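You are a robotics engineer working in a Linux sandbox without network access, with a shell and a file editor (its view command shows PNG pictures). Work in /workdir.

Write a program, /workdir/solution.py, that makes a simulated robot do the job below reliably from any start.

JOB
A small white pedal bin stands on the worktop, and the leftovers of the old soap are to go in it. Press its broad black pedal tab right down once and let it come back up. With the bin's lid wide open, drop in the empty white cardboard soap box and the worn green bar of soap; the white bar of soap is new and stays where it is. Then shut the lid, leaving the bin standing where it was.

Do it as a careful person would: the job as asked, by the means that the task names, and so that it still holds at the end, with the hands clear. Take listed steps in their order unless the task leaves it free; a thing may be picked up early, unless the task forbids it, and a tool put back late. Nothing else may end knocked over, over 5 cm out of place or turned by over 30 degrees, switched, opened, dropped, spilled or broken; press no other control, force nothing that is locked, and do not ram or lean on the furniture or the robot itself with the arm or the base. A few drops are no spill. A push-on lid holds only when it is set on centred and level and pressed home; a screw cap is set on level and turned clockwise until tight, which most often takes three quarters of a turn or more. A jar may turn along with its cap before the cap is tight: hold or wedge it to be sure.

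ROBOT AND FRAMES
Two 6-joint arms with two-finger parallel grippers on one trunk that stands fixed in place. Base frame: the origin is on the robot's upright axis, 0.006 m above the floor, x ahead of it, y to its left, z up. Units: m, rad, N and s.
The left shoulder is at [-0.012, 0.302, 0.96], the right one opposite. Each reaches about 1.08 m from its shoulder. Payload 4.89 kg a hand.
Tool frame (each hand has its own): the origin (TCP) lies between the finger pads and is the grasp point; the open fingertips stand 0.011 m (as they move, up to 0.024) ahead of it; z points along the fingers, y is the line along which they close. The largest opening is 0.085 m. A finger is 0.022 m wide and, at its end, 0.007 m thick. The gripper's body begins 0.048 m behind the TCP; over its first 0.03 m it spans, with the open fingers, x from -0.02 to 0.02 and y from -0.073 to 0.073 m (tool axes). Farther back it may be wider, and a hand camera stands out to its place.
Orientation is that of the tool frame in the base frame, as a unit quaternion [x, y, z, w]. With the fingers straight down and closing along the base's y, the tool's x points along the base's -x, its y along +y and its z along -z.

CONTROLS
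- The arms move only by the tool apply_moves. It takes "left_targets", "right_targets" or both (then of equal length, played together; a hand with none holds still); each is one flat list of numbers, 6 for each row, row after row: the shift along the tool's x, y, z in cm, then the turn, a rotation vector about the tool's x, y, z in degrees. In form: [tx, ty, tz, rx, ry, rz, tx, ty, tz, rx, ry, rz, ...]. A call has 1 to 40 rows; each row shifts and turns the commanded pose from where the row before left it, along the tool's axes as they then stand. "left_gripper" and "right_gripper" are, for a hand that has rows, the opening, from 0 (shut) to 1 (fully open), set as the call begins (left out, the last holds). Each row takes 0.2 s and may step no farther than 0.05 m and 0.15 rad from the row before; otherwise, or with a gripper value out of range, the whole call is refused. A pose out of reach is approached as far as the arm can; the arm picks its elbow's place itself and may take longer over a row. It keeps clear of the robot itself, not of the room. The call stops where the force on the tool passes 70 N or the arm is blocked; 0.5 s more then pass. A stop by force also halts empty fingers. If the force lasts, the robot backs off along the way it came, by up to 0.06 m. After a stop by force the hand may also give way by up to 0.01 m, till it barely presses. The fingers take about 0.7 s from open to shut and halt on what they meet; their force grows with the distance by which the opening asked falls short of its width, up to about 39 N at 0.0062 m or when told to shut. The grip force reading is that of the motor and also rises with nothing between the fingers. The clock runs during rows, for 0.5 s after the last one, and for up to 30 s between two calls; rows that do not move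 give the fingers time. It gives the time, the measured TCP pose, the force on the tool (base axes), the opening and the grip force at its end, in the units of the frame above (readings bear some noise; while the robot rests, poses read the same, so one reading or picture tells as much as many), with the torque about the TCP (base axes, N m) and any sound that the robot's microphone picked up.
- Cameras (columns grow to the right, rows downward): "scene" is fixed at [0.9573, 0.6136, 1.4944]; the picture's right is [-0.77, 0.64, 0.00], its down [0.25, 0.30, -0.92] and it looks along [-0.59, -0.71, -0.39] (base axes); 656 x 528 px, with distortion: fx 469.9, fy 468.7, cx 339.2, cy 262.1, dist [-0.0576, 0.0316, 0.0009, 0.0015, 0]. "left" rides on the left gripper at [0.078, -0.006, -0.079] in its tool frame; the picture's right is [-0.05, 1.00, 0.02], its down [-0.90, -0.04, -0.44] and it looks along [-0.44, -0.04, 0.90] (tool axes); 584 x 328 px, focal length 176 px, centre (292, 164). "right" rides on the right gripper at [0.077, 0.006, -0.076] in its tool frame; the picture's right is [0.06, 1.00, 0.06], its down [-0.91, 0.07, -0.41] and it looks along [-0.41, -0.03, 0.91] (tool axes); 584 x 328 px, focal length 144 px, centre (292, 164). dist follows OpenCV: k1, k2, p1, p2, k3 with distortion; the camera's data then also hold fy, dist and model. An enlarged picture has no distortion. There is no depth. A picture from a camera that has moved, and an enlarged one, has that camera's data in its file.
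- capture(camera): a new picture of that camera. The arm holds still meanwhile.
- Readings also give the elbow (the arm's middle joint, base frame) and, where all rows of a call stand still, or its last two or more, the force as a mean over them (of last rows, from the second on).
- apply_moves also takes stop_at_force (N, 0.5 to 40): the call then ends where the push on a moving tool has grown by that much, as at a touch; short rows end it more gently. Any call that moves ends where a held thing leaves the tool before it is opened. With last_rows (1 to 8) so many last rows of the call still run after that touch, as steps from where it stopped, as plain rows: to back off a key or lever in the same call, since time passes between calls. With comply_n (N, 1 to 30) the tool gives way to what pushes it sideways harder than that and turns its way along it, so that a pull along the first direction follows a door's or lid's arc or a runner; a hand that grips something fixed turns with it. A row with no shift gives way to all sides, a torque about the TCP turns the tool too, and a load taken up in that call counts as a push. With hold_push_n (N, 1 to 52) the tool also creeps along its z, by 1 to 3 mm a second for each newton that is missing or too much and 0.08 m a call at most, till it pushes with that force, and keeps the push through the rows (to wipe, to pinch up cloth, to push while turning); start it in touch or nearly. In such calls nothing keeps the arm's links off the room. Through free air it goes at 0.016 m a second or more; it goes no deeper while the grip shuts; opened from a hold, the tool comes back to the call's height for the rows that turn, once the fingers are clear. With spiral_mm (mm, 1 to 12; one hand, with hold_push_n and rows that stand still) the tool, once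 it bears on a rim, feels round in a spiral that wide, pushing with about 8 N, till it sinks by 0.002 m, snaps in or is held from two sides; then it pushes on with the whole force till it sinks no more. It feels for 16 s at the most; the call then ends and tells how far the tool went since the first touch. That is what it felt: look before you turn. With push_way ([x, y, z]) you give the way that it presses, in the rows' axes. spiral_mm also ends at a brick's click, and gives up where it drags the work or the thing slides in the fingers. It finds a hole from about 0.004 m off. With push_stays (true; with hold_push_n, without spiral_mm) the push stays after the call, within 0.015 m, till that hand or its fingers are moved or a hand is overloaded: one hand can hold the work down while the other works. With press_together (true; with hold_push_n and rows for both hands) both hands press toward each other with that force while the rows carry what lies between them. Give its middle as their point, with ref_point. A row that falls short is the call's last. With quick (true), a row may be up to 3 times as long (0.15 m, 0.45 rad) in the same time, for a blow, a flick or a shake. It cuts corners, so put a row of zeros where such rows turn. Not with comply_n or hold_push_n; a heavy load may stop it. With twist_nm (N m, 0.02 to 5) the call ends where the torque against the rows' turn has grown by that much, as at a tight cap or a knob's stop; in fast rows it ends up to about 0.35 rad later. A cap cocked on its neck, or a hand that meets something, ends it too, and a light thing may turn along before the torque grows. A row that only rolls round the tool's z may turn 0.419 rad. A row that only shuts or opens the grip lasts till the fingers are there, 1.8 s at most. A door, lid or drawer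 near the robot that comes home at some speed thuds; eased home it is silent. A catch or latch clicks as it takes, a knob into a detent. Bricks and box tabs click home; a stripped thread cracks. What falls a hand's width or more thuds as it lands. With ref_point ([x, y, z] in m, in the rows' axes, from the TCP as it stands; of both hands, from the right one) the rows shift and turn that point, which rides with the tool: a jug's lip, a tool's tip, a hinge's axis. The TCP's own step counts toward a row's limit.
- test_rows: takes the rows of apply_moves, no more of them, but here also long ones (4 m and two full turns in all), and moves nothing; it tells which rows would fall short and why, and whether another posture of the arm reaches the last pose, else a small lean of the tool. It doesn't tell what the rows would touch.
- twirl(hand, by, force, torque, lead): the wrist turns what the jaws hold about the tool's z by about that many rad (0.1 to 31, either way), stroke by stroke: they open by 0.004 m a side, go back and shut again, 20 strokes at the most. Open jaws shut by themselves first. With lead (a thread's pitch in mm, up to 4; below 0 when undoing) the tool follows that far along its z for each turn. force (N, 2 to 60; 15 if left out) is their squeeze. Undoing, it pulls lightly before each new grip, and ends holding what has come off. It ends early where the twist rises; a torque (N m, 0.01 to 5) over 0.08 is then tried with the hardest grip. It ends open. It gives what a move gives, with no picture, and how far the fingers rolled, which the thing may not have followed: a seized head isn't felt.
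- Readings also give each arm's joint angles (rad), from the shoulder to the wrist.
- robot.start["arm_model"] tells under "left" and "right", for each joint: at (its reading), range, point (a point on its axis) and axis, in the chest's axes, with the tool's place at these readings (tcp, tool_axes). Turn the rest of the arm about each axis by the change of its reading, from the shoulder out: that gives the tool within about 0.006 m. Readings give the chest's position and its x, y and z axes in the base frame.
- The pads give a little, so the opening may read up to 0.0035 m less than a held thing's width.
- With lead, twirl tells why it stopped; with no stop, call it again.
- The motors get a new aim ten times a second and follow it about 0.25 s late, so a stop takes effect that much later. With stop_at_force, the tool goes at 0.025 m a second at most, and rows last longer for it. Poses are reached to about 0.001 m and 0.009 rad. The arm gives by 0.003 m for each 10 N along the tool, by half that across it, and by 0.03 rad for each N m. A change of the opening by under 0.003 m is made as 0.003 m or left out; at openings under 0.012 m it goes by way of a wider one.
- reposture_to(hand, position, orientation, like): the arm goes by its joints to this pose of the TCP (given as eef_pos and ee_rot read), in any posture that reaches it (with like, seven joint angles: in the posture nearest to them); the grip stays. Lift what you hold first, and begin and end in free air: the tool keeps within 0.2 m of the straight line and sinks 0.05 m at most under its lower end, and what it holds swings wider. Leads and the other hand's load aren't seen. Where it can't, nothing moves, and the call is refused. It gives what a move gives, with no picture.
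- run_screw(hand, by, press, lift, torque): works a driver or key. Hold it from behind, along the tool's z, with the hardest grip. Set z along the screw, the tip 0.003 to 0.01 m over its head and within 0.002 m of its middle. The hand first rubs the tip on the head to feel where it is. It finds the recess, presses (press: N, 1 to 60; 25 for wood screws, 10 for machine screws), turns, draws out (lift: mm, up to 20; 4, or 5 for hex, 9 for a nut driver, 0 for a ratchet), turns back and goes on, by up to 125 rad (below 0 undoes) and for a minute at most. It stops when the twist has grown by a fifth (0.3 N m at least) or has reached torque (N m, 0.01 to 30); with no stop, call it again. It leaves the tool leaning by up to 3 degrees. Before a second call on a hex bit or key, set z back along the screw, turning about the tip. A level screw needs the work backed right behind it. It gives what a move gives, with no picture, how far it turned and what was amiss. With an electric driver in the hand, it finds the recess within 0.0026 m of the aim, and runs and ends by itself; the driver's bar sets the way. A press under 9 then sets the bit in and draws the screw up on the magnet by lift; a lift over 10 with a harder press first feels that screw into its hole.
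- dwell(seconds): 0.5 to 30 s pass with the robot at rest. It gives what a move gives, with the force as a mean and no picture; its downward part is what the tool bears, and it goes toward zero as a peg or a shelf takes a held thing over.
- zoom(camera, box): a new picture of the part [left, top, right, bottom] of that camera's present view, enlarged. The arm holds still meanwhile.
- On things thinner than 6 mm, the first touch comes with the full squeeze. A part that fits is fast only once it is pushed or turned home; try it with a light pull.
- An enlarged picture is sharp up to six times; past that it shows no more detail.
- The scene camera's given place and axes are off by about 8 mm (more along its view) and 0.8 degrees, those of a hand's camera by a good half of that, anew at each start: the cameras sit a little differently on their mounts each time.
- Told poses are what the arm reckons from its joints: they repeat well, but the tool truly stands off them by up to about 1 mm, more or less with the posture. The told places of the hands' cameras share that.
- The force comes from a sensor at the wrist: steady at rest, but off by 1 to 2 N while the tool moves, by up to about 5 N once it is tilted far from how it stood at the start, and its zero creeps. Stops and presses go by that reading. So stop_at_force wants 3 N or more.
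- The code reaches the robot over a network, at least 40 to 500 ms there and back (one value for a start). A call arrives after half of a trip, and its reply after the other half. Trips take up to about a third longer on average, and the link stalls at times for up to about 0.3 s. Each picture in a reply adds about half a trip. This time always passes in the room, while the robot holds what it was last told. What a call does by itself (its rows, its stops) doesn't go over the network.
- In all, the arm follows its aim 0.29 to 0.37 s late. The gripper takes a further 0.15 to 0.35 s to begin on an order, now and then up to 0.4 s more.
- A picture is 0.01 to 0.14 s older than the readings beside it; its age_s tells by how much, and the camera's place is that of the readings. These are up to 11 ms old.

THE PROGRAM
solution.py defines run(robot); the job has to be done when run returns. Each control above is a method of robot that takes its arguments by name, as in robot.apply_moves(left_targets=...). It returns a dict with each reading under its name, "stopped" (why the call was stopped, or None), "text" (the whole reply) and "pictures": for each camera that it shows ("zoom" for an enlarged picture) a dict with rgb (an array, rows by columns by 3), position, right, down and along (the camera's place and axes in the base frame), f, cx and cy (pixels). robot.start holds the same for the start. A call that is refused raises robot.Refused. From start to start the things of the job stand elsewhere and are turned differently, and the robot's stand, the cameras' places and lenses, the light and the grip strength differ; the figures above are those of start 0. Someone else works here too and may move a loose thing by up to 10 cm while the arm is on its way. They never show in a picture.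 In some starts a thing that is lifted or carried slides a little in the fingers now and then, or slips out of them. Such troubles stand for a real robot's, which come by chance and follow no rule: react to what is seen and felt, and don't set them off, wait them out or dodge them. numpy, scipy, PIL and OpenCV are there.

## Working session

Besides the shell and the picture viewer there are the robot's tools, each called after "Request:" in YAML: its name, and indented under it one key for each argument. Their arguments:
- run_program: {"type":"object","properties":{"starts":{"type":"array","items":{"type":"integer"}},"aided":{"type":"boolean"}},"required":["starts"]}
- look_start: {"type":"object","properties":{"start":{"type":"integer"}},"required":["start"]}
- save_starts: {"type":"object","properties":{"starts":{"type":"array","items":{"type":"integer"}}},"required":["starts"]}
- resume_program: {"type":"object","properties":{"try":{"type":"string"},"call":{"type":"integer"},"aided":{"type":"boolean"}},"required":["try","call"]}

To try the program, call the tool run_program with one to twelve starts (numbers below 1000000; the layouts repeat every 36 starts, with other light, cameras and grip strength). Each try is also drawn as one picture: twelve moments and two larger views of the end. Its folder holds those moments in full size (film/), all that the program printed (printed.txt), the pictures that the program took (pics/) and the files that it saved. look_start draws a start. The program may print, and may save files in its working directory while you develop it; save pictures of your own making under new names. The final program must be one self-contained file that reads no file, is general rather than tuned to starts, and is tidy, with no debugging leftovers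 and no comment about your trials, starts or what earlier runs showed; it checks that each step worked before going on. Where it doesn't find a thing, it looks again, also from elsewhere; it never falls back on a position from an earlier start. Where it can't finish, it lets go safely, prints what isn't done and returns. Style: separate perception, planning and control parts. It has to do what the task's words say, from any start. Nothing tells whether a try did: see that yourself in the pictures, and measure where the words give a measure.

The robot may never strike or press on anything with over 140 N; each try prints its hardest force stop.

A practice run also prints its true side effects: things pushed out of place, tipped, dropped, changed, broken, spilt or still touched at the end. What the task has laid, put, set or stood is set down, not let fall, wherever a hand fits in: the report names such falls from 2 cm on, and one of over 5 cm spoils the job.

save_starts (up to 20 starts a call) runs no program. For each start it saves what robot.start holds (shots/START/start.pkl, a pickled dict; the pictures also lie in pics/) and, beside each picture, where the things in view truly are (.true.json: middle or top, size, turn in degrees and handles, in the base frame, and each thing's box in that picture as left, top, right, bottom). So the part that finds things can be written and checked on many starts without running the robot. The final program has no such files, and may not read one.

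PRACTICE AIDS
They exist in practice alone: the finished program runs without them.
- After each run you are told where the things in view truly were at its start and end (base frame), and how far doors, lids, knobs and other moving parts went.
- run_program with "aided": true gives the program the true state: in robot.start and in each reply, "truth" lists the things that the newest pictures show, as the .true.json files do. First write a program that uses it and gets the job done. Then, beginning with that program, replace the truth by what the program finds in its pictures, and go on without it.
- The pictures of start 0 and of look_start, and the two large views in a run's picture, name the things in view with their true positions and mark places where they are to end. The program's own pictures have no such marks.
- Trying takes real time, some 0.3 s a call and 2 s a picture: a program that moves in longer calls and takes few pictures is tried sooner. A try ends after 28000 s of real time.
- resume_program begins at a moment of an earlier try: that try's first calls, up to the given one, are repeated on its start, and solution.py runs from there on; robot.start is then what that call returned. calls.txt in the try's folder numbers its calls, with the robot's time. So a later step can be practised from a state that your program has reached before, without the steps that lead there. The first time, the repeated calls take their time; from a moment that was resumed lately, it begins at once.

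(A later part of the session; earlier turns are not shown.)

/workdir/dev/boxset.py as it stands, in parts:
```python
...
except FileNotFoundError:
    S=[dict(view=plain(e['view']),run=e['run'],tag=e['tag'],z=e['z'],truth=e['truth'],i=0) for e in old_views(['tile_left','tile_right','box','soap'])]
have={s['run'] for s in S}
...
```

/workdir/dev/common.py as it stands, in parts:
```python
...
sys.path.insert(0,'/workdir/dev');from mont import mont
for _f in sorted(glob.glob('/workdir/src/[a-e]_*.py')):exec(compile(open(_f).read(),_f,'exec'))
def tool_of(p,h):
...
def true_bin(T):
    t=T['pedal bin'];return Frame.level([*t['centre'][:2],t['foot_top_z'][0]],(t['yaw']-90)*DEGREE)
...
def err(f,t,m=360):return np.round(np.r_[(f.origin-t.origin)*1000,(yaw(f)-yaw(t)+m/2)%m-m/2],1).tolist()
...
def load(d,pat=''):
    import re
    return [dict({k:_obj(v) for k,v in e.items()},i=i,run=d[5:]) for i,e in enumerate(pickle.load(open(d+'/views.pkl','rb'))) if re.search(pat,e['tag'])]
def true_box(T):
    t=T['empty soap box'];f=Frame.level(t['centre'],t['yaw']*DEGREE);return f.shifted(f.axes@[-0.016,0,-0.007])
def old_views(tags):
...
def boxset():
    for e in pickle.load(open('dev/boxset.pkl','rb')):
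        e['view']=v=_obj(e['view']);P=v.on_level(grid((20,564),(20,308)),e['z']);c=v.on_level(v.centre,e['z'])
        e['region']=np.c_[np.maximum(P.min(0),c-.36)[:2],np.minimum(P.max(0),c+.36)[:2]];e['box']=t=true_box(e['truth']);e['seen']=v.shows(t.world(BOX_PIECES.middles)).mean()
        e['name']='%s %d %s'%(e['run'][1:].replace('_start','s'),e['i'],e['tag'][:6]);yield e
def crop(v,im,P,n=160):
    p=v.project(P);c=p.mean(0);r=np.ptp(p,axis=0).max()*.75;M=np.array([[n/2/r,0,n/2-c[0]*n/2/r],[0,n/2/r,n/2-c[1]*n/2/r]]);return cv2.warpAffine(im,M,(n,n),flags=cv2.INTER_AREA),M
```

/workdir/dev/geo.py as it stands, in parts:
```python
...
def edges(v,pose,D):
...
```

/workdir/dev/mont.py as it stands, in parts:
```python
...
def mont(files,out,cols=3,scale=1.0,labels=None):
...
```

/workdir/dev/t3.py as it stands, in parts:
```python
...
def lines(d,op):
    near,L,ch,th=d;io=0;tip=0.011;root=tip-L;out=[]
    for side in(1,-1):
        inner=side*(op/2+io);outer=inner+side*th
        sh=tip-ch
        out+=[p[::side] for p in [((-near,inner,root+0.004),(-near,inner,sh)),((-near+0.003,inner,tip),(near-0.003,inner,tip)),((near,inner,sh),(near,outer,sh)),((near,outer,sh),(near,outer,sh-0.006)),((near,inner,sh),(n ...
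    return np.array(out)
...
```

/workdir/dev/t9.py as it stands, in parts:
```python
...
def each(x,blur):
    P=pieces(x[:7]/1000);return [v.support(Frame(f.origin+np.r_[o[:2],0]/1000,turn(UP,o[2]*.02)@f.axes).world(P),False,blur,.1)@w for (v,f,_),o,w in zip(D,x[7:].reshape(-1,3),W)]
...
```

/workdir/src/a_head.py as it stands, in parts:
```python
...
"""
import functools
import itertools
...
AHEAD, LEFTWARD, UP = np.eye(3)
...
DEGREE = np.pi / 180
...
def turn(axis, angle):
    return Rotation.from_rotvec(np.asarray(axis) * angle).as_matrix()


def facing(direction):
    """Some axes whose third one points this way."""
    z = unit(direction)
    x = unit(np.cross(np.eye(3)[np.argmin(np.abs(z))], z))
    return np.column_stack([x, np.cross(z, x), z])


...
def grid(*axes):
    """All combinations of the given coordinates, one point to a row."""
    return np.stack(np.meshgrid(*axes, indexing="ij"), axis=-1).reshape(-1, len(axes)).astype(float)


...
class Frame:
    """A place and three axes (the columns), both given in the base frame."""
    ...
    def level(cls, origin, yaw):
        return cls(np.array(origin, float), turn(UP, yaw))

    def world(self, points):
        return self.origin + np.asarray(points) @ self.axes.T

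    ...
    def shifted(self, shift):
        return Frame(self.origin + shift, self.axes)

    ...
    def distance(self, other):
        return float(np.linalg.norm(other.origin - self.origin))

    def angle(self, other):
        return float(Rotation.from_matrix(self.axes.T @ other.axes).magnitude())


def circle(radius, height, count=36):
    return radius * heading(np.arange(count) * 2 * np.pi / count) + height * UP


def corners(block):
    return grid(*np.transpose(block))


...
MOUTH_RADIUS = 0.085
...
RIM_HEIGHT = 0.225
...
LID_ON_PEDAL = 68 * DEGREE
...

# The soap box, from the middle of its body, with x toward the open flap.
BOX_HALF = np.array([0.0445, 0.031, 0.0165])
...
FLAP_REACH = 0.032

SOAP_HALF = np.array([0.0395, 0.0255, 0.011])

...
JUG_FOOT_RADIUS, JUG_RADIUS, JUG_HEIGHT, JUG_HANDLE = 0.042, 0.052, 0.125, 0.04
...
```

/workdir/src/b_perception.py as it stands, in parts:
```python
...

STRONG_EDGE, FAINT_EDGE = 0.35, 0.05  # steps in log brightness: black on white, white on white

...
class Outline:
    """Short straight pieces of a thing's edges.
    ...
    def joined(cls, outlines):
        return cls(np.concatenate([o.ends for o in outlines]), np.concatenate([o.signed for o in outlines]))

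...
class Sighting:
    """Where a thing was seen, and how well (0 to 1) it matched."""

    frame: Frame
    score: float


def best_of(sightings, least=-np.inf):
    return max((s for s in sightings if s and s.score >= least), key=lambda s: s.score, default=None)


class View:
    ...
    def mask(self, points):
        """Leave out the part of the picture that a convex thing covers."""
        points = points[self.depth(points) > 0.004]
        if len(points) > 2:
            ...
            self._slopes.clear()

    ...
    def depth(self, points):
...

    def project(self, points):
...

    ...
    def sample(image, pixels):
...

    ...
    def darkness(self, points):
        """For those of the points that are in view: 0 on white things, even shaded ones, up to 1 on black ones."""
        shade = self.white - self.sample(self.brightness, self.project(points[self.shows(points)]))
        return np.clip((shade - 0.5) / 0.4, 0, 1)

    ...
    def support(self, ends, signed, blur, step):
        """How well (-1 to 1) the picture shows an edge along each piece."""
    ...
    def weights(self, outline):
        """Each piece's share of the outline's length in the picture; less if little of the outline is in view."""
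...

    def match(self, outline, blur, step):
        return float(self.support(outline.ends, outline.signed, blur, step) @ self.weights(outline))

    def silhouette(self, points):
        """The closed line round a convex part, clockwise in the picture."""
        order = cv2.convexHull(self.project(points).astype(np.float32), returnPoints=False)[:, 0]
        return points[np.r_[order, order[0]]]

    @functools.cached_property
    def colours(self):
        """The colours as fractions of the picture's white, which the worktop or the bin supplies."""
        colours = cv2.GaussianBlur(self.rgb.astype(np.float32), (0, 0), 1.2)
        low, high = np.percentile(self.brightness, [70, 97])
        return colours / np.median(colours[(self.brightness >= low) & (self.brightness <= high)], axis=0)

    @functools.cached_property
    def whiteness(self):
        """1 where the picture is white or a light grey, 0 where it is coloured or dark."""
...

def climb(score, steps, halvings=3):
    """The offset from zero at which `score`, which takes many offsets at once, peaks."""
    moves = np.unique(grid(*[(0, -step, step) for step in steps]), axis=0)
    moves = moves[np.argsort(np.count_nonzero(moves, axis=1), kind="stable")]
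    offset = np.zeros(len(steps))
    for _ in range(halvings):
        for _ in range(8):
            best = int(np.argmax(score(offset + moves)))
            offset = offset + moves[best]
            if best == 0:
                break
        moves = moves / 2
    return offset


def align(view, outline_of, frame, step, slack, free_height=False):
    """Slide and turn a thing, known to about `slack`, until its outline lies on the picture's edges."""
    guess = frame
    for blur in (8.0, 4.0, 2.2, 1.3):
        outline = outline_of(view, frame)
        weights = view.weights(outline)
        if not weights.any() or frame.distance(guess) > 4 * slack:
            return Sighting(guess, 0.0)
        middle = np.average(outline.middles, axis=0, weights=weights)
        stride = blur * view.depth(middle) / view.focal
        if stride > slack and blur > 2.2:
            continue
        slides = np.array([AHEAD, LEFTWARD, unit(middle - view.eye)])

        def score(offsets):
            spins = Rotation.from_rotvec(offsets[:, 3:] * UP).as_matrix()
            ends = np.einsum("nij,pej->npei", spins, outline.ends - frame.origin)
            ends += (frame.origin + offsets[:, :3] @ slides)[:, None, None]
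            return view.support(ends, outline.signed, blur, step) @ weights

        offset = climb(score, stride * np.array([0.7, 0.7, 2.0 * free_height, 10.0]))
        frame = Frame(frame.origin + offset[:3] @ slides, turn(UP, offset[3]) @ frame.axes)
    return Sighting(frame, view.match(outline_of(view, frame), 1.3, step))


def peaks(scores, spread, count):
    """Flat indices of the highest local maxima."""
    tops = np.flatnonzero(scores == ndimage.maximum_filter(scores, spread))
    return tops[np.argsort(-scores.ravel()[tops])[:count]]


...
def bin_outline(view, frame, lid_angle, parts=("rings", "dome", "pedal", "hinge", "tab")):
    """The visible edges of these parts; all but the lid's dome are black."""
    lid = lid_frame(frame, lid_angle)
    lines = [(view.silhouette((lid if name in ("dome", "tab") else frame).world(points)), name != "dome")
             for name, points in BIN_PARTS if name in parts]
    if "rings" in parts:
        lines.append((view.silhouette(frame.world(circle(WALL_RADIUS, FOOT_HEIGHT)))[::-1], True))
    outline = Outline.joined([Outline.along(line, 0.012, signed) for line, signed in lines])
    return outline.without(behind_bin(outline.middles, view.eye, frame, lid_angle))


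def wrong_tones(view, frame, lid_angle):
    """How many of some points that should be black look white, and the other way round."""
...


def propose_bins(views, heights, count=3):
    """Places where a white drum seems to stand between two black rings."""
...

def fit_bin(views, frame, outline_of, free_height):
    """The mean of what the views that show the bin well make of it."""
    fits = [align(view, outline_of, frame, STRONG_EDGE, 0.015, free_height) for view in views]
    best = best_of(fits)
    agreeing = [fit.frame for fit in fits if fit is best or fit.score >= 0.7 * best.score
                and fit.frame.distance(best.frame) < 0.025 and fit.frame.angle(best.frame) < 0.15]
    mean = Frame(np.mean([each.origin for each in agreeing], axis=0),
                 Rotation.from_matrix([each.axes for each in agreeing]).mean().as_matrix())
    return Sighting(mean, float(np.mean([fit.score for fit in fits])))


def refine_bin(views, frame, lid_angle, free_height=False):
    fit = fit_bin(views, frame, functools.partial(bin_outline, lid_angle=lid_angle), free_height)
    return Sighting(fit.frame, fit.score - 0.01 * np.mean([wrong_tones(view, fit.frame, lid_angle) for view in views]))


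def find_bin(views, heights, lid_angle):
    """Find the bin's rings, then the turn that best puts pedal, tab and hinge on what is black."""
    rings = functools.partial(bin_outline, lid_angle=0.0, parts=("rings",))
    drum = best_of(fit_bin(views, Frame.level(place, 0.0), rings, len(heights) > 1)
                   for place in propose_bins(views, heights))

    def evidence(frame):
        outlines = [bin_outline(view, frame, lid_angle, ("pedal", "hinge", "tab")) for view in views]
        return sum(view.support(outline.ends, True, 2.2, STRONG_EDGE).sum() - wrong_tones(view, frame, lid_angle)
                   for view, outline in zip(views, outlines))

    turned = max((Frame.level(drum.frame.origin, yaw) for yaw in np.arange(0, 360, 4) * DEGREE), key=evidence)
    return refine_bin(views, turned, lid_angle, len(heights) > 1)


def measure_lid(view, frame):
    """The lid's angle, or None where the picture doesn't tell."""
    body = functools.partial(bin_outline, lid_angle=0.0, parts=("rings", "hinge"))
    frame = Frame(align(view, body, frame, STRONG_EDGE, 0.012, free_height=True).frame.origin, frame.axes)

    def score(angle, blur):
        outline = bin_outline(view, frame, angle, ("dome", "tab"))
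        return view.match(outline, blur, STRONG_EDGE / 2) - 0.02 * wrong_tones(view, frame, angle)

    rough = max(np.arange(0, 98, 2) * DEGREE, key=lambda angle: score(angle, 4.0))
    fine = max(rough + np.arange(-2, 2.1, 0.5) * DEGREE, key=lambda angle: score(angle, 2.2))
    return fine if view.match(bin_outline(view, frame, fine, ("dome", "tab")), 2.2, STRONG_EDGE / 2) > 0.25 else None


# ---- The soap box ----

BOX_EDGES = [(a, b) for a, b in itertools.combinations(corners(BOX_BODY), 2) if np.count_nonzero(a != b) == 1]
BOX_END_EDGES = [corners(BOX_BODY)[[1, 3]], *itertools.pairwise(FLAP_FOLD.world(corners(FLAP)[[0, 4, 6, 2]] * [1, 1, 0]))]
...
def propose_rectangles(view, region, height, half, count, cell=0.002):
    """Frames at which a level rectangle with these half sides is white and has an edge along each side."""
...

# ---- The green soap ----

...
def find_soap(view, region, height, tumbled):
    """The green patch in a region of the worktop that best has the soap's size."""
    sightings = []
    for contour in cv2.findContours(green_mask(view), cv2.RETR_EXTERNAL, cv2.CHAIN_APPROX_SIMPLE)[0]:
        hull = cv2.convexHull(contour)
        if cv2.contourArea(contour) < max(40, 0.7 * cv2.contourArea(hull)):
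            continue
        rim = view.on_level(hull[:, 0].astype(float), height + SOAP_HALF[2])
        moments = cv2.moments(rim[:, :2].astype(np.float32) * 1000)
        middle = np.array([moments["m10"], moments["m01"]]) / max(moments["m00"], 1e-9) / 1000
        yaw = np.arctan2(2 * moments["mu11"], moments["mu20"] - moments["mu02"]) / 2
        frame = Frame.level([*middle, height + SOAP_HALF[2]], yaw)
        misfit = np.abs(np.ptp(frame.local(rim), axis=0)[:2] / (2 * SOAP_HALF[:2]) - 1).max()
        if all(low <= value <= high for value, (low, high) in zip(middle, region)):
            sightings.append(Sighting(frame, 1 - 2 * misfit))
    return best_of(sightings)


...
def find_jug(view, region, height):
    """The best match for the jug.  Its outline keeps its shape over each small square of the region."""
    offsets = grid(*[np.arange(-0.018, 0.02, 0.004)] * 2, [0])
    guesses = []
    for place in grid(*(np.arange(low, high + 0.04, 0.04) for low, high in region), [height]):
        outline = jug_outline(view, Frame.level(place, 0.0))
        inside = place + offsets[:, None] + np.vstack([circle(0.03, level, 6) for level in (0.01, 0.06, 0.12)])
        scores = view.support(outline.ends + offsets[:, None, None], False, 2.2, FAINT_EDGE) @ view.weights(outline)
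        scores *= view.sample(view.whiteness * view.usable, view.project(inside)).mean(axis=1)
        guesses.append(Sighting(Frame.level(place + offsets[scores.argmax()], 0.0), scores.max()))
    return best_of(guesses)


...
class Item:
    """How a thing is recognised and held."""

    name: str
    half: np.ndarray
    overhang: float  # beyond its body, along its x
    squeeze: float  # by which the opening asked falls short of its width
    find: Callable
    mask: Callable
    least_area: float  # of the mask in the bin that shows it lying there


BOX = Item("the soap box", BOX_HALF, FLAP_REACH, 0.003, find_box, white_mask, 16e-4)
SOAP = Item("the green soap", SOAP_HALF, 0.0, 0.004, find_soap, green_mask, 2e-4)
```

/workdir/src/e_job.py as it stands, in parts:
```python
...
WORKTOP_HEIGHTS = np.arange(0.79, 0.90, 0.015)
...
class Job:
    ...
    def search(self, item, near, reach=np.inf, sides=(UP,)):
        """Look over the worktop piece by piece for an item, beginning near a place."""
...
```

View /workdir/dev/m1.png

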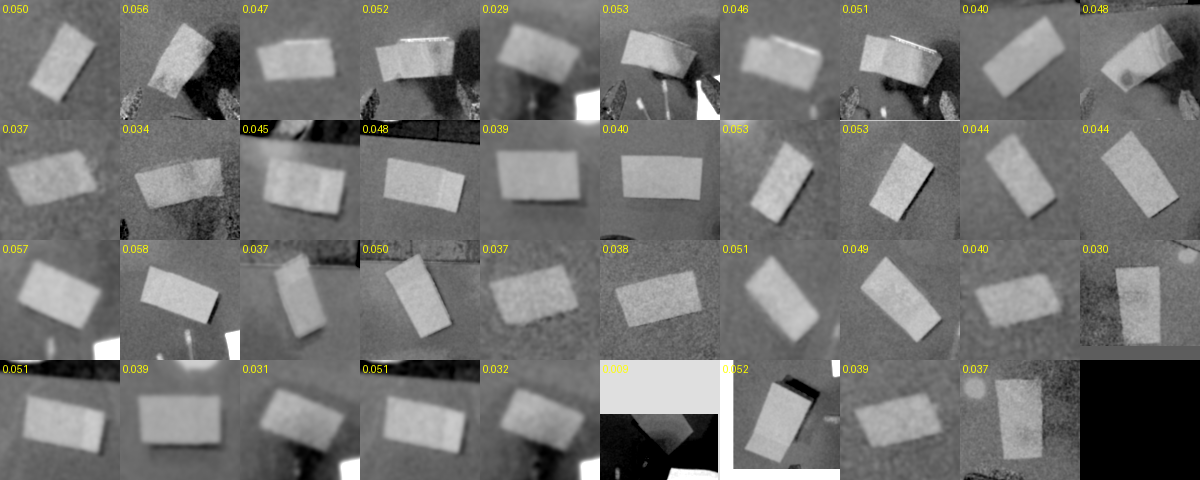

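View /workdir/dev/m2.png

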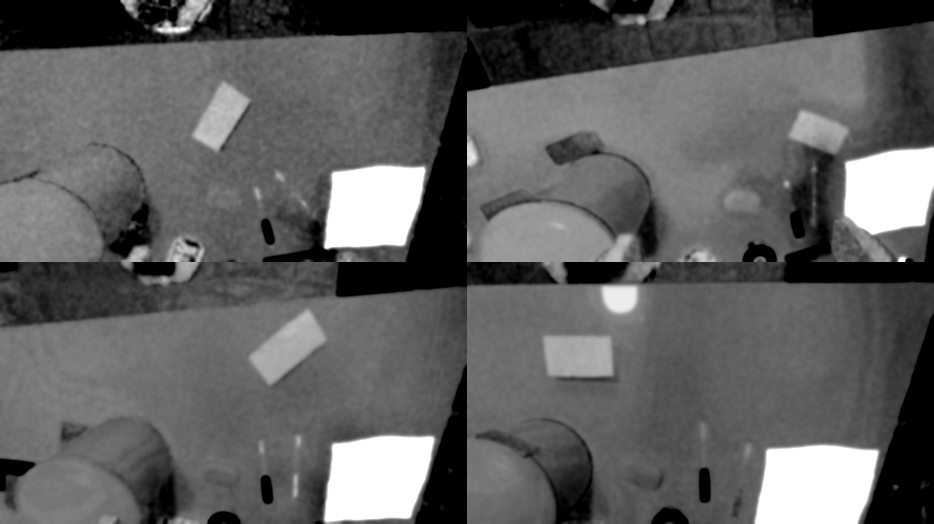

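```bash
cd /workdir && cp -r src src_v1 && cat > dev/ed.py <<'E'
def sub(f,a,b):
    f='/workdir/src/'+f;s=open(f).read();assert s.count(a)==1,(f,a,s.count(a));open(f,'w').write(s.replace(a,b))
def cut(f,a,b,new):
    "replace from the start of a up to (not including) b"
    f='/workdir/src/'+f;s=open(f).read();assert s.count(a)==1,(f,a,s.count(a));i=s.index(a);j=s.index(b,i+1) if b else len(s);open(f,'w').write(s[:i]+new+s[j:])
A,B,C,D,J='a_head.py','b_perception.py','c_planning.py','d_control.py','e_job.py'
E
cd dev; python3 - <<'E'
from ed import *
sub(B,"STRONG_EDGE, FAINT_EDGE = 0.35, 0.05  # steps in log brightness: black on white, white on white",
"""STRONG_EDGE, FAINT_EDGE = 0.35, 0.05  # steps in log brightness: black on white, clear on white
TINT_EDGE = 0.02  # step in the log of red over blue: the cool white of card on the warm white worktop""")
sub(B,'''    score: float

''','''    score: float
    half: np.ndarray = None  # of a loose thing: half its length, width and height as it lies

''')
sub(B,'''    @functools.cached_property
    def colours(self):''','''    def in_warmth(self):
        """This view with the warmth of its colours in place of their brightness, which hides the shadows."""
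        warm = copy.copy(self)
        red, _, blue = np.moveaxis(np.log(cv2.GaussianBlur(self.rgb.astype(np.float32), (0, 0), 0.8) + 8), -1, 0)
        warm.brightness, warm._slopes = red - blue, {}
        return warm

    @functools.cached_property
    def colours(self):''')
sub(A,"import functools","import copy\nimport functools")
cut(B,"def align(","def peaks",'''def align(view, outline_of, frame, step, slack, free_height=False):
    """Slide and turn a thing, known to about `slack`, until its outline lies on the picture's edges."""
    outline = outline_of(view, frame)
    if not view.weights(outline).any():
        return Sighting(frame, 0.0)
    middle = np.average(outline.middles, axis=0, weights=view.weights(outline))
    pixel = view.depth(middle) / view.focal
    slides = facing(middle - view.eye if free_height else UP).T

    def score(offsets, blur):
        spins = Rotation.from_rotvec(offsets[:, 3:] * UP).as_matrix()
        ends = np.einsum("nij,pej->npei", spins, outline.ends - frame.origin)
        ends += (frame.origin + offsets[:, :3] @ slides)[:, None, None]
        return view.support(ends, outline.signed, blur, step) @ view.weights(outline)

    coarse = 2.2 if slack < 15 * pixel else 4.0
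    trials = grid(*[np.linspace(-slack, slack, 13)] * 2, [0], [0])
    frame = frame.shifted(trials[np.argmax(score(trials, coarse)), :3] @ slides)
    for blur in (coarse, 2.2, 1.3):
        offset = climb(functools.partial(score, blur=blur), blur * pixel * np.array([0.5, 0.5, 1.5 * free_height, 7]))
        frame = Frame(frame.origin + offset[:3] @ slides, turn(UP, offset[3]) @ frame.axes)
        outline = outline_of(view, frame)
    return Sighting(frame, view.match(outline, 1.3, step))


''')
sub(B,"        for _ in range(8):\n","        for _ in range(4):\n")
cut(B,"def fit_bin(","def measure_lid",'''def refine_bin(views, frame, lid_angle, free_height=False):
    """The mean of what the views that show the bin well make of a guess."""
    outline_of = functools.partial(bin_outline, lid_angle=lid_angle)
    fits = [align(view, outline_of, frame, STRONG_EDGE, 0.015, free_height) for view in views]
    best = best_of(fits)
    agreeing = [fit.frame for fit in fits if fit is best or fit.score >= 0.7 * best.score
                and fit.frame.distance(best.frame) < 0.025 and fit.frame.angle(best.frame) < 0.15]
    mean = Frame(np.mean([each.origin for each in agreeing], axis=0),
                 Rotation.from_matrix([each.axes for each in agreeing]).mean().as_matrix())
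    return Sighting(mean, np.mean([fit.score - 0.01 * wrong_tones(view, fit.frame, lid_angle)
                                   for view, fit in zip(views, fits)]))


def find_bin(views, heights, lid_angle):
    """Find the bin's rings, then the turn that best puts pedal, tab and hinge on what is black."""

    def evidence(frame):
        outlines = [bin_outline(view, frame, lid_angle, ("pedal", "hinge", "tab")) for view in views]
        return sum(view.support(outline.ends, True, 2.2, STRONG_EDGE).sum() - wrong_tones(view, frame, lid_angle)
                   for view, outline in zip(views, outlines))

    guesses = [max((Frame.level(place, yaw) for yaw in np.arange(0, 360, 6) * DEGREE), key=evidence)
               for place in propose_bins(views, heights)]
    return best_of(refine_bin(views, guess, lid_angle, len(heights) > 1) for guess in guesses)


''')
sub(B,'''[::-1], True))
''','''[::-1], True))
    if "rings" in parts and lid_angle > LID_ON_PEDAL / 2:
        lines.append((view.silhouette(frame.world(circle(MOUTH_RADIUS + 0.002, RIM_HEIGHT))), True))
''')
cut(B,"def measure_lid","# ---- The soap box",'''def measure_lid(view, frame):
    """The lid's angle, or None where the picture doesn't tell."""

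    def score(angle, blur):
        outline = bin_outline(view, frame, angle, ("dome", "tab"))
        return view.match(outline, blur, STRONG_EDGE / 2) - 0.02 * wrong_tones(view, frame, angle)

    for _ in range(2):
        rough = max(np.arange(0, 98, 2) * DEGREE, key=lambda angle: score(angle, 4.0))
        body = functools.partial(bin_outline, lid_angle=rough, parts=("rings", "hinge"))
        frame = Frame(align(view, body, frame, STRONG_EDGE, 0.012, free_height=True).frame.origin, frame.axes)
    fine = max(rough + np.arange(-3, 3.1, 0.5) * DEGREE, key=lambda angle: score(angle, 2.2))
    return fine if view.match(bin_outline(view, frame, fine, ("dome", "tab")), 2.2, STRONG_EDGE / 2) > 0.25 else None


''')
cut(B,"BOX_EDGES =","# ---- The green soap",'''def propose_rectangles(view, region, height, half, count=4, cell=0.002):
    """Frames at which a level rectangle with these half sides is white, and cooler than what lies round it."""
    xs, ys = (np.arange(low, high, cell) for low, high in region)
    points = grid(xs, ys, [height])
    pixels = view.project(points).reshape(len(xs), len(ys), 2)
    blur = max(0.7, 0.5 * cell * view.focal / (view.eye[2] - height))
    patch = view.sample(cv2.GaussianBlur(view.in_warmth().brightness, (0, 0), blur), pixels)
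    slopes = np.stack([ndimage.gaussian_filter(patch, 1.3, order=order) for order in ((1, 0), (0, 1))], axis=-1)
    slopes /= np.sqrt((slopes ** 2).sum(axis=-1, keepdims=True) + (TINT_EDGE / 3) ** 2)
    slopes *= ndimage.minimum_filter(view.sample(view.usable, pixels), 7)[..., None]
    yaws = np.arange(0, 180, 4) * DEGREE
    scores = np.zeros((len(yaws),) + patch.shape, np.float32)
    for (layer, yaw), axis in itertools.product(enumerate(yaws), (0, 1)):
        across, along = turn(UP, yaw)[:2, axis], turn(UP, yaw)[:2, 1 - axis]
        reach = int(half[1 - axis] / cell)
        stroke = np.zeros((2 * reach + 1,) * 2, np.float32)
        np.add.at(stroke, tuple(np.round(reach + np.outer(along, np.arange(-reach, reach + 1))).astype(int)), 1)
        edge = cv2.filter2D(slopes @ across.astype(np.float32), -1, stroke / stroke.sum())
        for sign in (1, -1):
            rows, columns = sign * across * half[axis] / cell
            scores[layer] += sign * cv2.warpAffine(edge, np.array([[1, 0, -columns], [0, 1, -rows]]), patch.shape[::-1])
    scores *= ndimage.uniform_filter(view.sample(view.whiteness, pixels), int(1.6 * half[1] / cell))
    best_yaw = yaws[scores.argmax(axis=0)].ravel()
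    return [Frame.level(points[i], best_yaw[i]) for i in peaks(scores.max(axis=0), 9, count)]


def fit_box(view, top, half):
    """Fit the box's upper face, and judge it by the worse of its sides too, so that a mere corner won't do."""
    face = grid((-half[0], half[0]), (-half[1], half[1]), [0])

    def sides(view, frame):
        return [Outline.along(np.array(side), 0.02, True) for side in itertools.pairwise(view.silhouette(frame.world(face)))]

    warm = view.in_warmth()
    top = align(warm, lambda *where: Outline.joined(sides(*where)), top, TINT_EDGE, 0.003).frame
    matches = sorted(warm.support(side.ends, True, 3.0, TINT_EDGE).mean() for side in sides(view, top))
    inside = view.project(top.world(grid(*np.linspace(-0.8, 0.8, 5) * half[:2, None], [0])))
    return Sighting(top.shifted(-half[2] * UP), np.mean(matches[:3]) * view.sample(view.whiteness, inside).mean(), half)


def find_box(view, region, height, tumbled):
    """The best match for the box in a region of the worktop; if it has tumbled, it may rest on any side."""
    return best_of(fit_box(view, top, half) for half in BOX_RESTS[:None if tumbled else 1]
                   for top in propose_rectangles(view, region, height + 2 * half[2], half))


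''')
cut(A,"# The soap box, from","SOAP_HALF",'''# Half the length, width and height of the soap box: lying flat with its open flap, on its side and on its end.
BOX_RESTS = np.array([[0.0605, 0.031, 0.0175], [0.0445, 0.0165, 0.031], [0.031, 0.0165, 0.0445]])
''')
sub(B,"Sighting(frame, 1 - 2 * misfit)","Sighting(frame, 1 - 2 * misfit, SOAP_HALF)")
cut(B,"    half: np.ndarray\n    overhang","    squeeze","")
sub(B,"BOX_HALF, FLAP_REACH, ","");sub(B,"SOAP_HALF, 0.0, ","")
E
cat > t8.py <<'E'
from common import *
F=[];FT=[]
for e in boxset():
    if not __import__('re').search(sys.argv[1],e['name']):continue
    v=e['view'];t=e['box']
    if e['seen']>.8:
        a=find_box(v,e['region'],e['z'],False);b=find_box(v,e['region'],e['z'],True)
        print(e['name'],np.round(err(a.frame,t,180))[[0,1,3]].astype(int).tolist(),'%.2f'%a.score,'TUMB%.2f'%b.score if b.score>a.score else '',end=' | ')
    if e['seen']>0:v.mask(t.world(BOXP*1.25))
    for L,tb in((F,False),(FT,True)):
        b=find_box(v,e['region'],e['z'],tb);L.append((round(float(b.score),2),e['name'],v,b))
ims=[];lab=[]
for L in(F,FT):
    L.sort(key=lambda x:-x[0]);print('\n',[x[0] for x in L[:16]])
    for s,n,v,b in L[:8]:ims.append(crop(v,v.rgb,b.frame.world(corners(np.array([-b.half,b.half]))))[0]);lab.append('%s %s'%(s,n))
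mont(ims,'dev/m1.png',8,1,lab)
E
sed -i 's/BOX_PIECES.middles/BOXP/; s/return f.shifted(f.axes@\[-0.016,0,-0.007\])/return f.shifted(-0.006*UP)/' common.py; echo "BOXP=grid(np.linspace(-.06,.06,5),(-.031,0,.031),(-.0175,.0175))" >> common.py; cd ..; time OMP_NUM_THREADS=1 python3 dev/t8.py .
```

```text
07s14 0 tile_l [1, 4, 0] 0.87  | 07s14 0 box [0, -2, 0] 0.72  | 07s39 0 tile_l [-4, -1, 3] 0.81  | 07s39 0 box [-7, -4, 6] 0.66  | 07s4 0 tile_l [-10, -4, 0] 0.81  | 07s4 0 box [-17, -4, 0] 0.41 TUMB0.63 | 07s46 0 tile_l [-3, 5, 8] 0.75  | 07s46 0 box [1, -1, 2] 0.64  | 07s55 0 tile_l [-3, 1, -1] 0.83  | 07s55 0 box [-1, -2, -2] 0.76  | 07s7 0 tile_l [-4, -11, 0] 0.83  | 07s7 0 box [0, -8, -1] 0.44  | 05s1 0 tile_l [9, 3, 1] 0.82  | 05s1 0 box [5, 2, -1] 0.87  | 05s13 0 tile_l [-6, -3, 1] 0.86  | 05s13 0 box [-6, -1, 0] 0.88  | 05s14 0 tile_l [3, 3, 0] 0.87  | 05s14 0 box [3, 3, 0] 0.88  | 05s2 0 tile_l [-5, 3, 1] 0.84  | 05s2 0 box [-5, 3, 2] 0.81  | 05s4 0 tile_l [-7, -4, 0] 0.87  | 05s4 0 box [-8, 2, 1] 0.81  | 05s5 0 tile_l [-2, -4, 0] 0.77  | 05s5 0 box [-2, 2, 1] 0.87  | 05s7 0 tile_l [-7, -8, 0] 0.82  | 05s7 0 box [0, -5, 0] 0.41  | 05s9 0 tile_l [-2, 2, -1] 0.85  | 05s9 0 box [-3, 0, -1] 0.69  | 08s7 6 survey [-1, -3, -1] 0.82  | 08s7 12 hover_ [1, 1, 0] 0.61  | 09s1 6 survey [5, 2, -1] 0.89  | 09s13 12 survey [-1, -3, 1] 0.85  | 09s4 6 survey [-1, 2, 0] 0.86  | 10s1 6 survey [5, 3, 0] 0.88  | 10s4 6 survey [-1, 2, 0] 0.86  | 10s4 13 hover_ [2, 2, -1] 0.61  | 10s7 6 survey [0, -2, -1] 0.83  | 10s7 12 hover_ [1, -1, 0] 0.82  | 
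 [0.77, 0.75, 0.71, 0.7, 0.7, 0.69, 0.67, 0.65, 0.65, 0.63, 0.61, 0.61, 0.6, 0.6, 0.6, 0.59]

 [0.77, 0.75, 0.75, 0.74, 0.74, 0.72, 0.72, 0.71, 0.71, 0.7, 0.7, 0.7, 0.7, 0.7, 0.7, 0.7]
real	4m28.643s
user	4m34.838s
sys	0m5.338s
```

View /workdir/dev/m1.png

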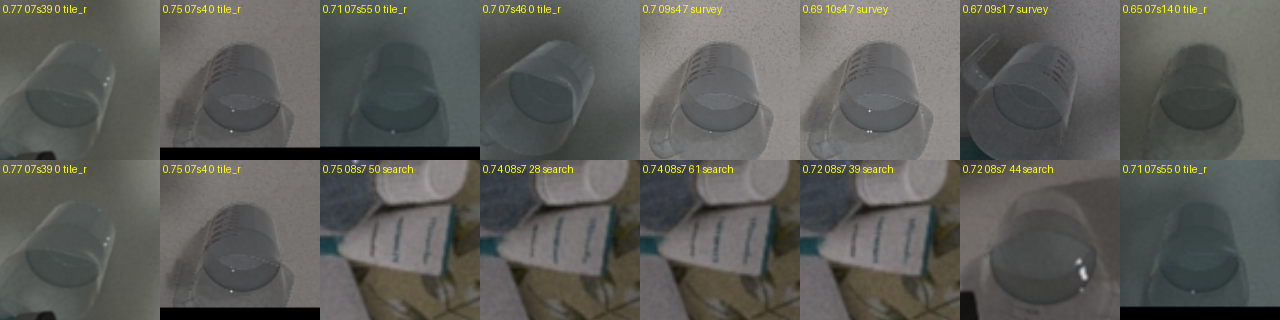

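```bash
cd /workdir/dev; python3 - <<'E'
from ed import *
cut(B,"def propose_rectangles","# ---- The green soap",'''def rectangle_scores(warmth, plainness, usable, half):
    """For each cell of a patch, how well a plain rectangle (half sides in cells) there is cooler than all round it."""
    sides = []
    for axis, order in enumerate(((1, 0), (0, 1))):
        rise = np.tanh(ndimage.gaussian_filter(warmth, 1.3, order=order) * 4 / TINT_EDGE) * (usable > 0.99)
        edge = ndimage.uniform_filter1d(rise, int(1.8 * half[1 - axis]), axis=1 - axis)
        sides += [np.roll(sign * edge, -sign * round(half[axis]), axis) for sign in (1, -1)]
    weakest = np.min([cv2.dilate(side, np.ones((7, 5), np.uint8)) for side in sides], axis=0)
    return (np.mean(sides, axis=0) + weakest) / 2 * ndimage.uniform_filter(plainness, (1.4 * half).astype(int)) ** 2


def find_box(view, region, height, tumbled, cell=0.002):
    """The best match for the box's upper face in a region of the worktop; once tumbled, it may rest on any side."""
    blur = max(0.7, 0.5 * cell * view.focal / (view.eye[2] - height))
    detail = cv2.GaussianBlur(view.brightness, (0, 0), 1.5 * blur) - cv2.GaussianBlur(view.brightness, (0, 0), 3 * blur)
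    plainness = view.whiteness * np.clip(2 - np.abs(detail) / PLAIN_DETAIL, 0, 1)
    layers = cv2.GaussianBlur(np.dstack([view.in_warmth().brightness, plainness, view.usable]), (0, 0), blur)
    middle, reach = region.mean(axis=1), np.ptp(region, axis=1).max() / 2 + BOX_RESTS.max()
    steps = np.arange(-reach, reach, cell)
    cells = grid(steps, steps, [0]).reshape(len(steps), -1, 3)
    sightings = []
    for half, yaw in itertools.product(BOX_RESTS[:None if tumbled else 1], np.arange(0, 180, 4) * DEGREE):
        points = Frame.level([*middle, height + 2 * half[2]], yaw).world(cells)
        patch = cv2.remap(layers, view.project(points).astype(np.float32), None, cv2.INTER_LINEAR)
        scores = rectangle_scores(*cv2.split(patch), half[:2] / cell) * within(points, region)
        best = np.unravel_index(np.argmax(scores), scores.shape)
        sightings.append(Sighting(Frame.level(points[best] - half[2] * UP, yaw), scores[best], half))
    return best_of(sightings)


''')
sub(B,"def peaks(",'''def within(points, region):
    """Whether the points lie within a region's x and y ranges."""
    return ((points[..., :2] >= region[:, 0]) & (points[..., :2] <= region[:, 1])).all(axis=-1)


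def peaks(''')
sub(B,"all(low <= value <= high for value, (low, high) in zip(middle, region))","within(middle, region)")
sub(B,"TINT_EDGE = 0.02","PLAIN_DETAIL = 0.008  # the most by which the log brightness of a plain face wavers\nTINT_EDGE = 0.02")
E
cd ..; (OMP_NUM_THREADS=1 python3 dev/t8.py . | sed 's/ 0 / /g') 
```

```text
07s14 tile_l [1, 5, -1] 0.92  | 07s14 box [-2, 0, 3] 0.52 TUMB0.67 | 07s39 tile_l [-3, -1, 4] 0.85  | 07s39 box [-8, -6, 4] 0.63  | 07s4 tile_l [-11, -4, 2] 0.88  | 07s4 box [-15, -4, 6] 0.50 TUMB0.73 | 07s46 tile_l [-2, 5, 3] 0.74  | 07s46 box [-5, 1, -1] 0.72  | 07s55 tile_l [-3, 2, -3] 0.91  | 07s55 box [-3, -1, -3] 0.55 TUMB0.56 | 07s7 tile_l [-4, -11, 2] 0.86  | 07s7 box [2, 0, -2] 0.57  | 05s1 tile_l [8, 3, 2] 0.89  | 05s1 box [5, 2, -2] 0.96  | 05s13 tile_l [-6, -3, 2] 0.97  | 05s13 box [-6, -1, -2] 0.98  | 05s14 tile_l [3, 4, -1] 0.93  | 05s14 box [4, 3, -1] 0.97  | 05s2 tile_l [-6, 3, 1] 0.81  | 05s2 box [-5, 2, 1] 0.89  | 05s4 tile_l [-7, -4, 2] 0.85  | 05s4 box [-9, 3, 2] 0.90  | 05s5 tile_l [-2, -1, -2] 0.74  | 05s5 box [-3, 1, 2] 0.87  | 05s7 tile_l [-7, -8, 2] 0.84  | 05s7 box [-4, -3, -2] 0.88  | 05s9 tile_l [-2, 2, 1] 0.85  | 05s9 box [-1, 1, 1] 0.92  | 08s7 6 survey [-2, -3, 2] 0.87  | 08s7 12 hover_ [0, 5, -2] 0.69  | 09s1 6 survey [6, 1, -2] 0.97  | 09s13 12 survey [0, -4, 2] 0.95  | 09s4 6 survey [-2, 1, 2] 0.91  | 10s1 6 survey [5, 2, -2] 0.96  | 10s4 6 survey [-1, 1, -2] 0.90  | 10s4 13 hover_ [0, -3, -2] 0.79  | 10s7 6 survey [-1, -2, 2] 0.85  | 10s7 12 hover_ [1, 0, -2] 0.78  | 
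 [0.53, 0.47, 0.47, 0.46, 0.45, 0.44, 0.44, 0.44, 0.43, 0.43, 0.43, 0.42, 0.42, 0.42, 0.42, 0.41]

 [0.63, 0.6, 0.58, 0.57, 0.57, 0.56, 0.55, 0.54, 0.54, 0.54, 0.54, 0.53, 0.53, 0.53, 0.53, 0.53]
```

View /workdir/dev/m1.png

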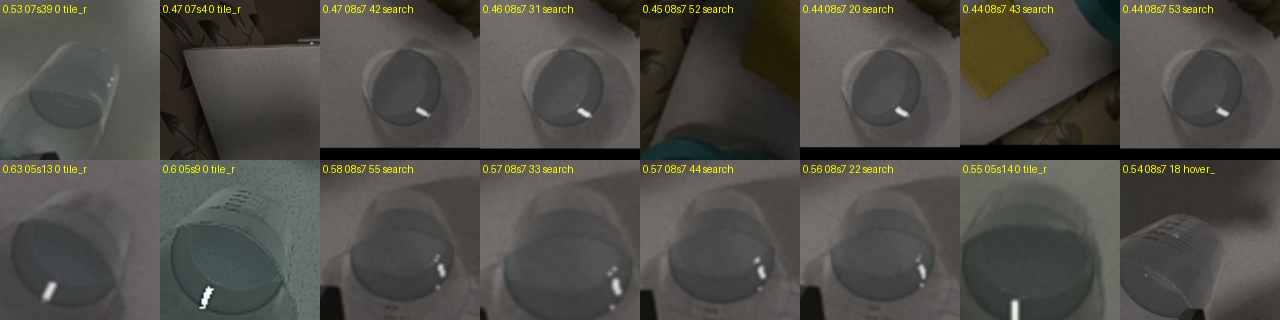

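```bash
cd /workdir; cat > dev/t12.py <<'E'
from common import *
ims=[];lab=[];out=[]
for e in boxset():
    if e['tag'] not in('tile_left','tile_right','survey'):continue
    v=e['view'];s=find_jug(v,e['region'],e['z']);w=v.in_warmth();o=Outline.along(v.silhouette(s.frame.world(np.vstack([circle(JUG_RADIUS, JUG_HEIGHT),circle(JUG_FOOT_RADIUS, 0)]))),.018,True)
    P=v.project(s.frame.world(circle(.02,.04,8)));c=np.array([v.sample(v.colours[...,i],P).mean() for i in range(3)])
    out.append((v.eye[1]<0,round(float(s.score),2),round(w.match(o,3.0,TINT_EDGE),2),round(float(c[2]/c[0]-1),2),round(float(c.mean()),2),round(s.frame.distance(e['box']),2)))
    if v.eye[1]<0 and len(ims)<10:
        im,_=crop(v,cv2.GaussianBlur(w.brightness,(0,0),1.5),o.middles,120);m=np.median(im);ims.append(np.repeat(np.clip((m-im)*1000+90,0,255).astype('u1')[...,None],3,2));lab.append('')
for k in(0,1):print([o[1:] for o in out if o[0]==k])
mont(ims,'dev/m1.png',10,1,lab)
E
python3 dev/t12.py | tr -d ' '
```

```text
[(0.72,-0.07,-0.03,0.66,0.26),(0.66,-0.06,-0.01,0.74,0.41),(0.6,0.01,0.02,0.69,0.04),(0.67,-0.34,-0.03,0.51,0.21),(0.61,-0.02,-0.02,0.95,0.31),(0.55,0.02,0.0,0.52,0.4),(0.54,0.08,0.06,0.96,0.03),(0.56,0.05,-0.01,0.84,0.23),(0.6,-0.3,-0.01,0.79,0.25),(0.69,-0.43,-0.06,0.43,0.23),(0.61,-0.23,-0.04,0.53,0.16),(0.64,0.0,-0.02,0.73,0.27),(0.54,0.01,-0.03,0.97,0.22),(0.48,0.4,0.05,0.98,0.02),(0.53,0.03,-0.01,0.91,0.33),(0.59,0.5,0.04,0.94,0.03),(0.6,0.17,0.05,1.06,0.02),(0.59,0.06,0.04,0.73,0.03),(0.59,0.45,0.04,0.94,0.03),(0.58,-0.07,0.04,0.74,0.03),(0.56,0.16,-0.01,0.91,0.33)]
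[(0.79,0.78,0.08,0.53,0.72),(0.67,0.7,0.1,0.51,0.71),(0.69,0.45,0.1,0.69,0.87),(0.79,0.68,0.08,0.61,0.86),(0.62,0.3,0.03,0.74,0.84),(0.69,0.55,0.11,0.55,0.55),(0.68,0.39,0.1,0.6,0.82),(0.81,0.3,0.07,0.58,0.65),(0.81,0.5,0.09,0.56,0.72),(0.76,0.42,0.08,0.62,0.68),(0.57,0.45,0.11,0.72,0.87),(0.86,0.62,0.11,0.55,0.85),(0.7,0.41,0.11,0.53,0.55),(0.7,0.36,0.11,0.64,0.8),(0.69,0.52,0.1,0.62,0.56),(0.8,0.16,0.09,0.57,0.82),(0.73,0.47,0.07,0.59,0.67),(0.72,0.75,0.09,0.69,0.87),(0.79,0.13,0.1,0.58,0.82),(0.72,0.6,0.09,0.68,0.87),(0.69,0.56,0.09,0.66,0.56)]
```

View /workdir/dev/m1.png

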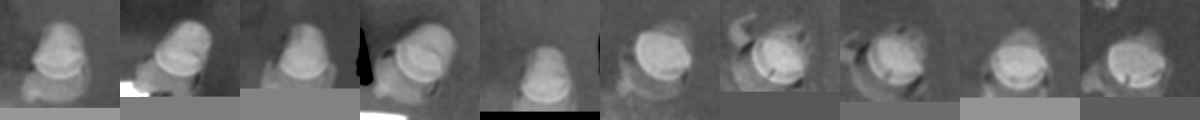

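```bash
cd /workdir/dev; python3 - <<'E'
from ed import *
cut(B,'''
    @functools.cached_property
    def whiteness''','''

def climb''',"")
sub(B,"    plainness = view.whiteness * np.clip(2 - np.abs(detail) / PLAIN_DETAIL, 0, 1)\n",
"    plainness = greyness(view) * ramp(view.colours.mean(axis=-1), 0.25, 0.7) * ramp(np.abs(detail), 0.016, 0.008)\n")
sub(B,"PLAIN_DETAIL = 0.008  # the most by which the log brightness of a plain face wavers\n","")
sub(B,"def within(",'''def ramp(values, zero_at, one_at):
    return np.clip((values - zero_at) / (one_at - zero_at), 0, 1)


def greyness(view):
    """1 where a picture is white or grey, 0 where it is coloured."""
    return ramp(np.ptp(view.colours, axis=-1) / (view.colours.mean(axis=-1) + 0.05), 0.24, 0.14)


def within(''')
sub(B,"return np.clip((shade - 0.5) / 0.4, 0, 1)","return ramp(shade, 0.5, 0.9)")
sub(B,"    guesses = []\n    for place","""    red, _, blue = np.moveaxis(view.colours, -1, 0)
    watery = greyness(view) * ramp(blue / (red + 0.01), 1.02, 1.08) * ramp(blue, 0.2, 0.4) * ramp(blue, 1.1, 0.8)
    guesses = []
    for place""")
sub(B,"view.whiteness * view.usable","watery * view.usable")
sub(B,"circle(0.03, level, 6) for level in (0.01, 0.06, 0.12)","circle(0.025, level, 6) for level in (0.02, 0.05)")
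E
cat > t7.py <<'E'
from common import *
for d in sys.argv[1:]:
    E=load(d);T=[e['truth'] for e in E if 'pedal bin' in e['truth']]
    if not T:continue
    S=[e for e in E if e['tag']=='survey'];tb=true_bin(T[0])
    r=find_bin([e['view'] for e in S[:2]],WORKTOP_HEIGHTS,0.0);c=refine_bin([e['view'] for e in S[2:4]],r.frame,0.0,True)
    print(d[5:],'wide %.2f'%r.score,err(r.frame,tb),'close %.2f'%c.score,err(c.frame,tb))
    for e in E:
        if e['tag'].startswith('bin_has_moved'):
            r=refine_bin([e['view']],e['scene'].bin,e['scene'].lid_angle);x=err(r.frame,true_bin(e['truth']));print(' chk%d %.2f %.0fmm %.0f'%(e['i'],r.score,np.hypot(*x[:2]),x[3]),end=';')
        if e['tag'].startswith('lid_angle'):
            a=measure_lid(e['view'],e['scene'].bin);print(' lid%d'%e['i'],a and round(a/DEGREE,1),e['truth']['pedal bin lid']['now'],end=';')
    print()
E
cat > t12.py <<'E'
from common import *
out=[]
for e in boxset():
    if e['tag'] not in('tile_left','tile_right','survey'):continue
    v=e['view'];s=find_jug(v,e['region'],e['z']);out.append((v.eye[1]<0,round(float(s.score),2),e['run'][9:],s.frame.origin[:2].round(2).tolist()))
print([o[1] for o in out if not o[0]]);print(sorted([(int(o[2])%36,o[1],*o[3]) for o in out if o[0]]))
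E
cd ..; export OMP_NUM_THREADS=1; (python3 dev/t8.py . | sed 's/ 0 / /g; s/\[[-0-9]*, [-0-9]*, [-0-9]*\]//g; s/  */ /g' > /tmp/t8.txt &  python3 dev/t7.py runs/00[89]_* runs/010_*; python3 dev/t12.py | tr -d ' '; wait; cat /tmp/t8.txt)
```

```text
008_start7 wide 0.46 [-0.3, -2.5, -0.3, 0.6] close 0.55 [-0.9, -1.4, -1.4, 0.2]
 lid10 67.5 68.2; lid11 93.5 92.3;
009_start1 wide 0.43 [3.7, -0.1, 0.0, 1.0] close 0.49 [1.5, -2.5, -1.9, 0.3]
 chk11 -0.00 12mm 82;
009_start13 wide 0.55 [2.9, -0.9, 0.5, 0.8] close 0.66 [3.5, -2.1, 0.2, 1.0]

009_start4 wide 0.66 [1.7, -0.2, 0.3, -0.3] close 0.66 [1.9, 0.0, -0.1, -0.3]
 lid10 68.5 68.2;
010_start1 wide 0.43 [4.1, -0.9, 0.3, 0.8] close 0.50 [2.8, -0.7, -3.1, 1.0]
 lid10 67.5 68.2; lid11 93.5 94.0; lid12 93.5 94.0; lid13 93.5 94.0;
010_start13 wide 0.55 [2.5, -1.7, 1.5, 0.6] close 0.63 [4.0, -1.4, -0.2, 0.1]

010_start4 wide 0.66 [1.3, -0.0, 0.4, 0.1] close 0.67 [1.8, 0.5, 0.0, -0.3]
 lid10 69.0 68.2; lid11 93.5 94.0;
010_start7 wide 0.46 [-1.9, -1.7, -0.5, 0.5] close 0.54 [-1.1, -1.4, -0.7, 0.3]
 lid10 67.5 68.2; lid11 95.0 94.0; lid19 -0.5 -0.0;
[0.39,0.36,0.38,0.44,0.43,0.46,0.13,0.31,0.25,0.32,0.42,0.27,0.22,0.33,0.42,0.42,0.39,0.37,0.43,0.4,0.43]
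[(1,0.57,0.69,-0.52),(1,0.58,0.69,-0.52),(1,0.6,0.71,-0.53),(2,0.66,0.72,-0.41),(3,0.61,0.71,-0.55),(4,0.52,0.76,-0.31),(4,0.54,0.76,-0.31),(4,0.66,0.75,-0.31),(4,0.66,0.75,-0.3),(5,0.7,0.69,-0.44),(7,0.6,0.6,-0.46),(7,0.63,0.6,-0.46),(7,0.64,0.59,-0.46),(7,0.69,0.58,-0.46),(9,0.59,0.73,-0.44),(10,0.57,0.64,-0.54),(13,0.33,0.71,-0.51),(13,0.49,0.69,-0.49),(14,0.52,0.72,-0.39),(14,0.74,0.72,-0.39),(19,0.59,0.76,-0.36)]
07s14 tile_l 0.92 | 07s14 box 0.47 TUMB0.67 | 07s39 tile_l 0.85 | 07s39 box 0.57 TUMB0.58 | 07s4 tile_l 0.69 | 07s4 box 0.44 TUMB0.69 | 07s46 tile_l 0.74 | 07s46 box 0.70 | 07s55 tile_l 0.91 | 07s55 box 0.52 TUMB0.55 | 07s7 tile_l 0.86 | 07s7 box 0.57 | 05s1 tile_l 0.89 | 05s1 box 0.96 | 05s13 tile_l 0.97 | 05s13 box 0.98 | 05s14 tile_l 0.93 | 05s14 box 0.97 | 05s2 tile_l 0.81 | 05s2 box 0.89 | 05s4 tile_l 0.85 | 05s4 box 0.90 | 05s5 tile_l 0.74 | 05s5 box 0.87 | 05s7 tile_l 0.84 | 05s7 box 0.88 | 05s9 tile_l 0.85 | 05s9 box 0.92 | 08s7 6 survey 0.87 | 08s7 12 hover_ 0.68 | 09s1 6 survey 0.97 | 09s13 12 survey 0.95 | 09s4 6 survey 0.78 | 10s1 6 survey 0.96 | 10s4 6 survey 0.75 | 10s4 13 hover_ 0.79 | 10s7 6 survey 0.85 | 10s7 12 hover_ 0.77 | 
 [0.46, 0.45, 0.44, 0.44, 0.43, 0.43, 0.43, 0.42, 0.41, 0.4, 0.4, 0.37, 0.37, 0.36, 0.36, 0.36]

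 [0.58, 0.57, 0.57, 0.56, 0.54, 0.53, 0.53, 0.52, 0.5, 0.49, 0.49, 0.48, 0.47, 0.47, 0.46, 0.45]
```

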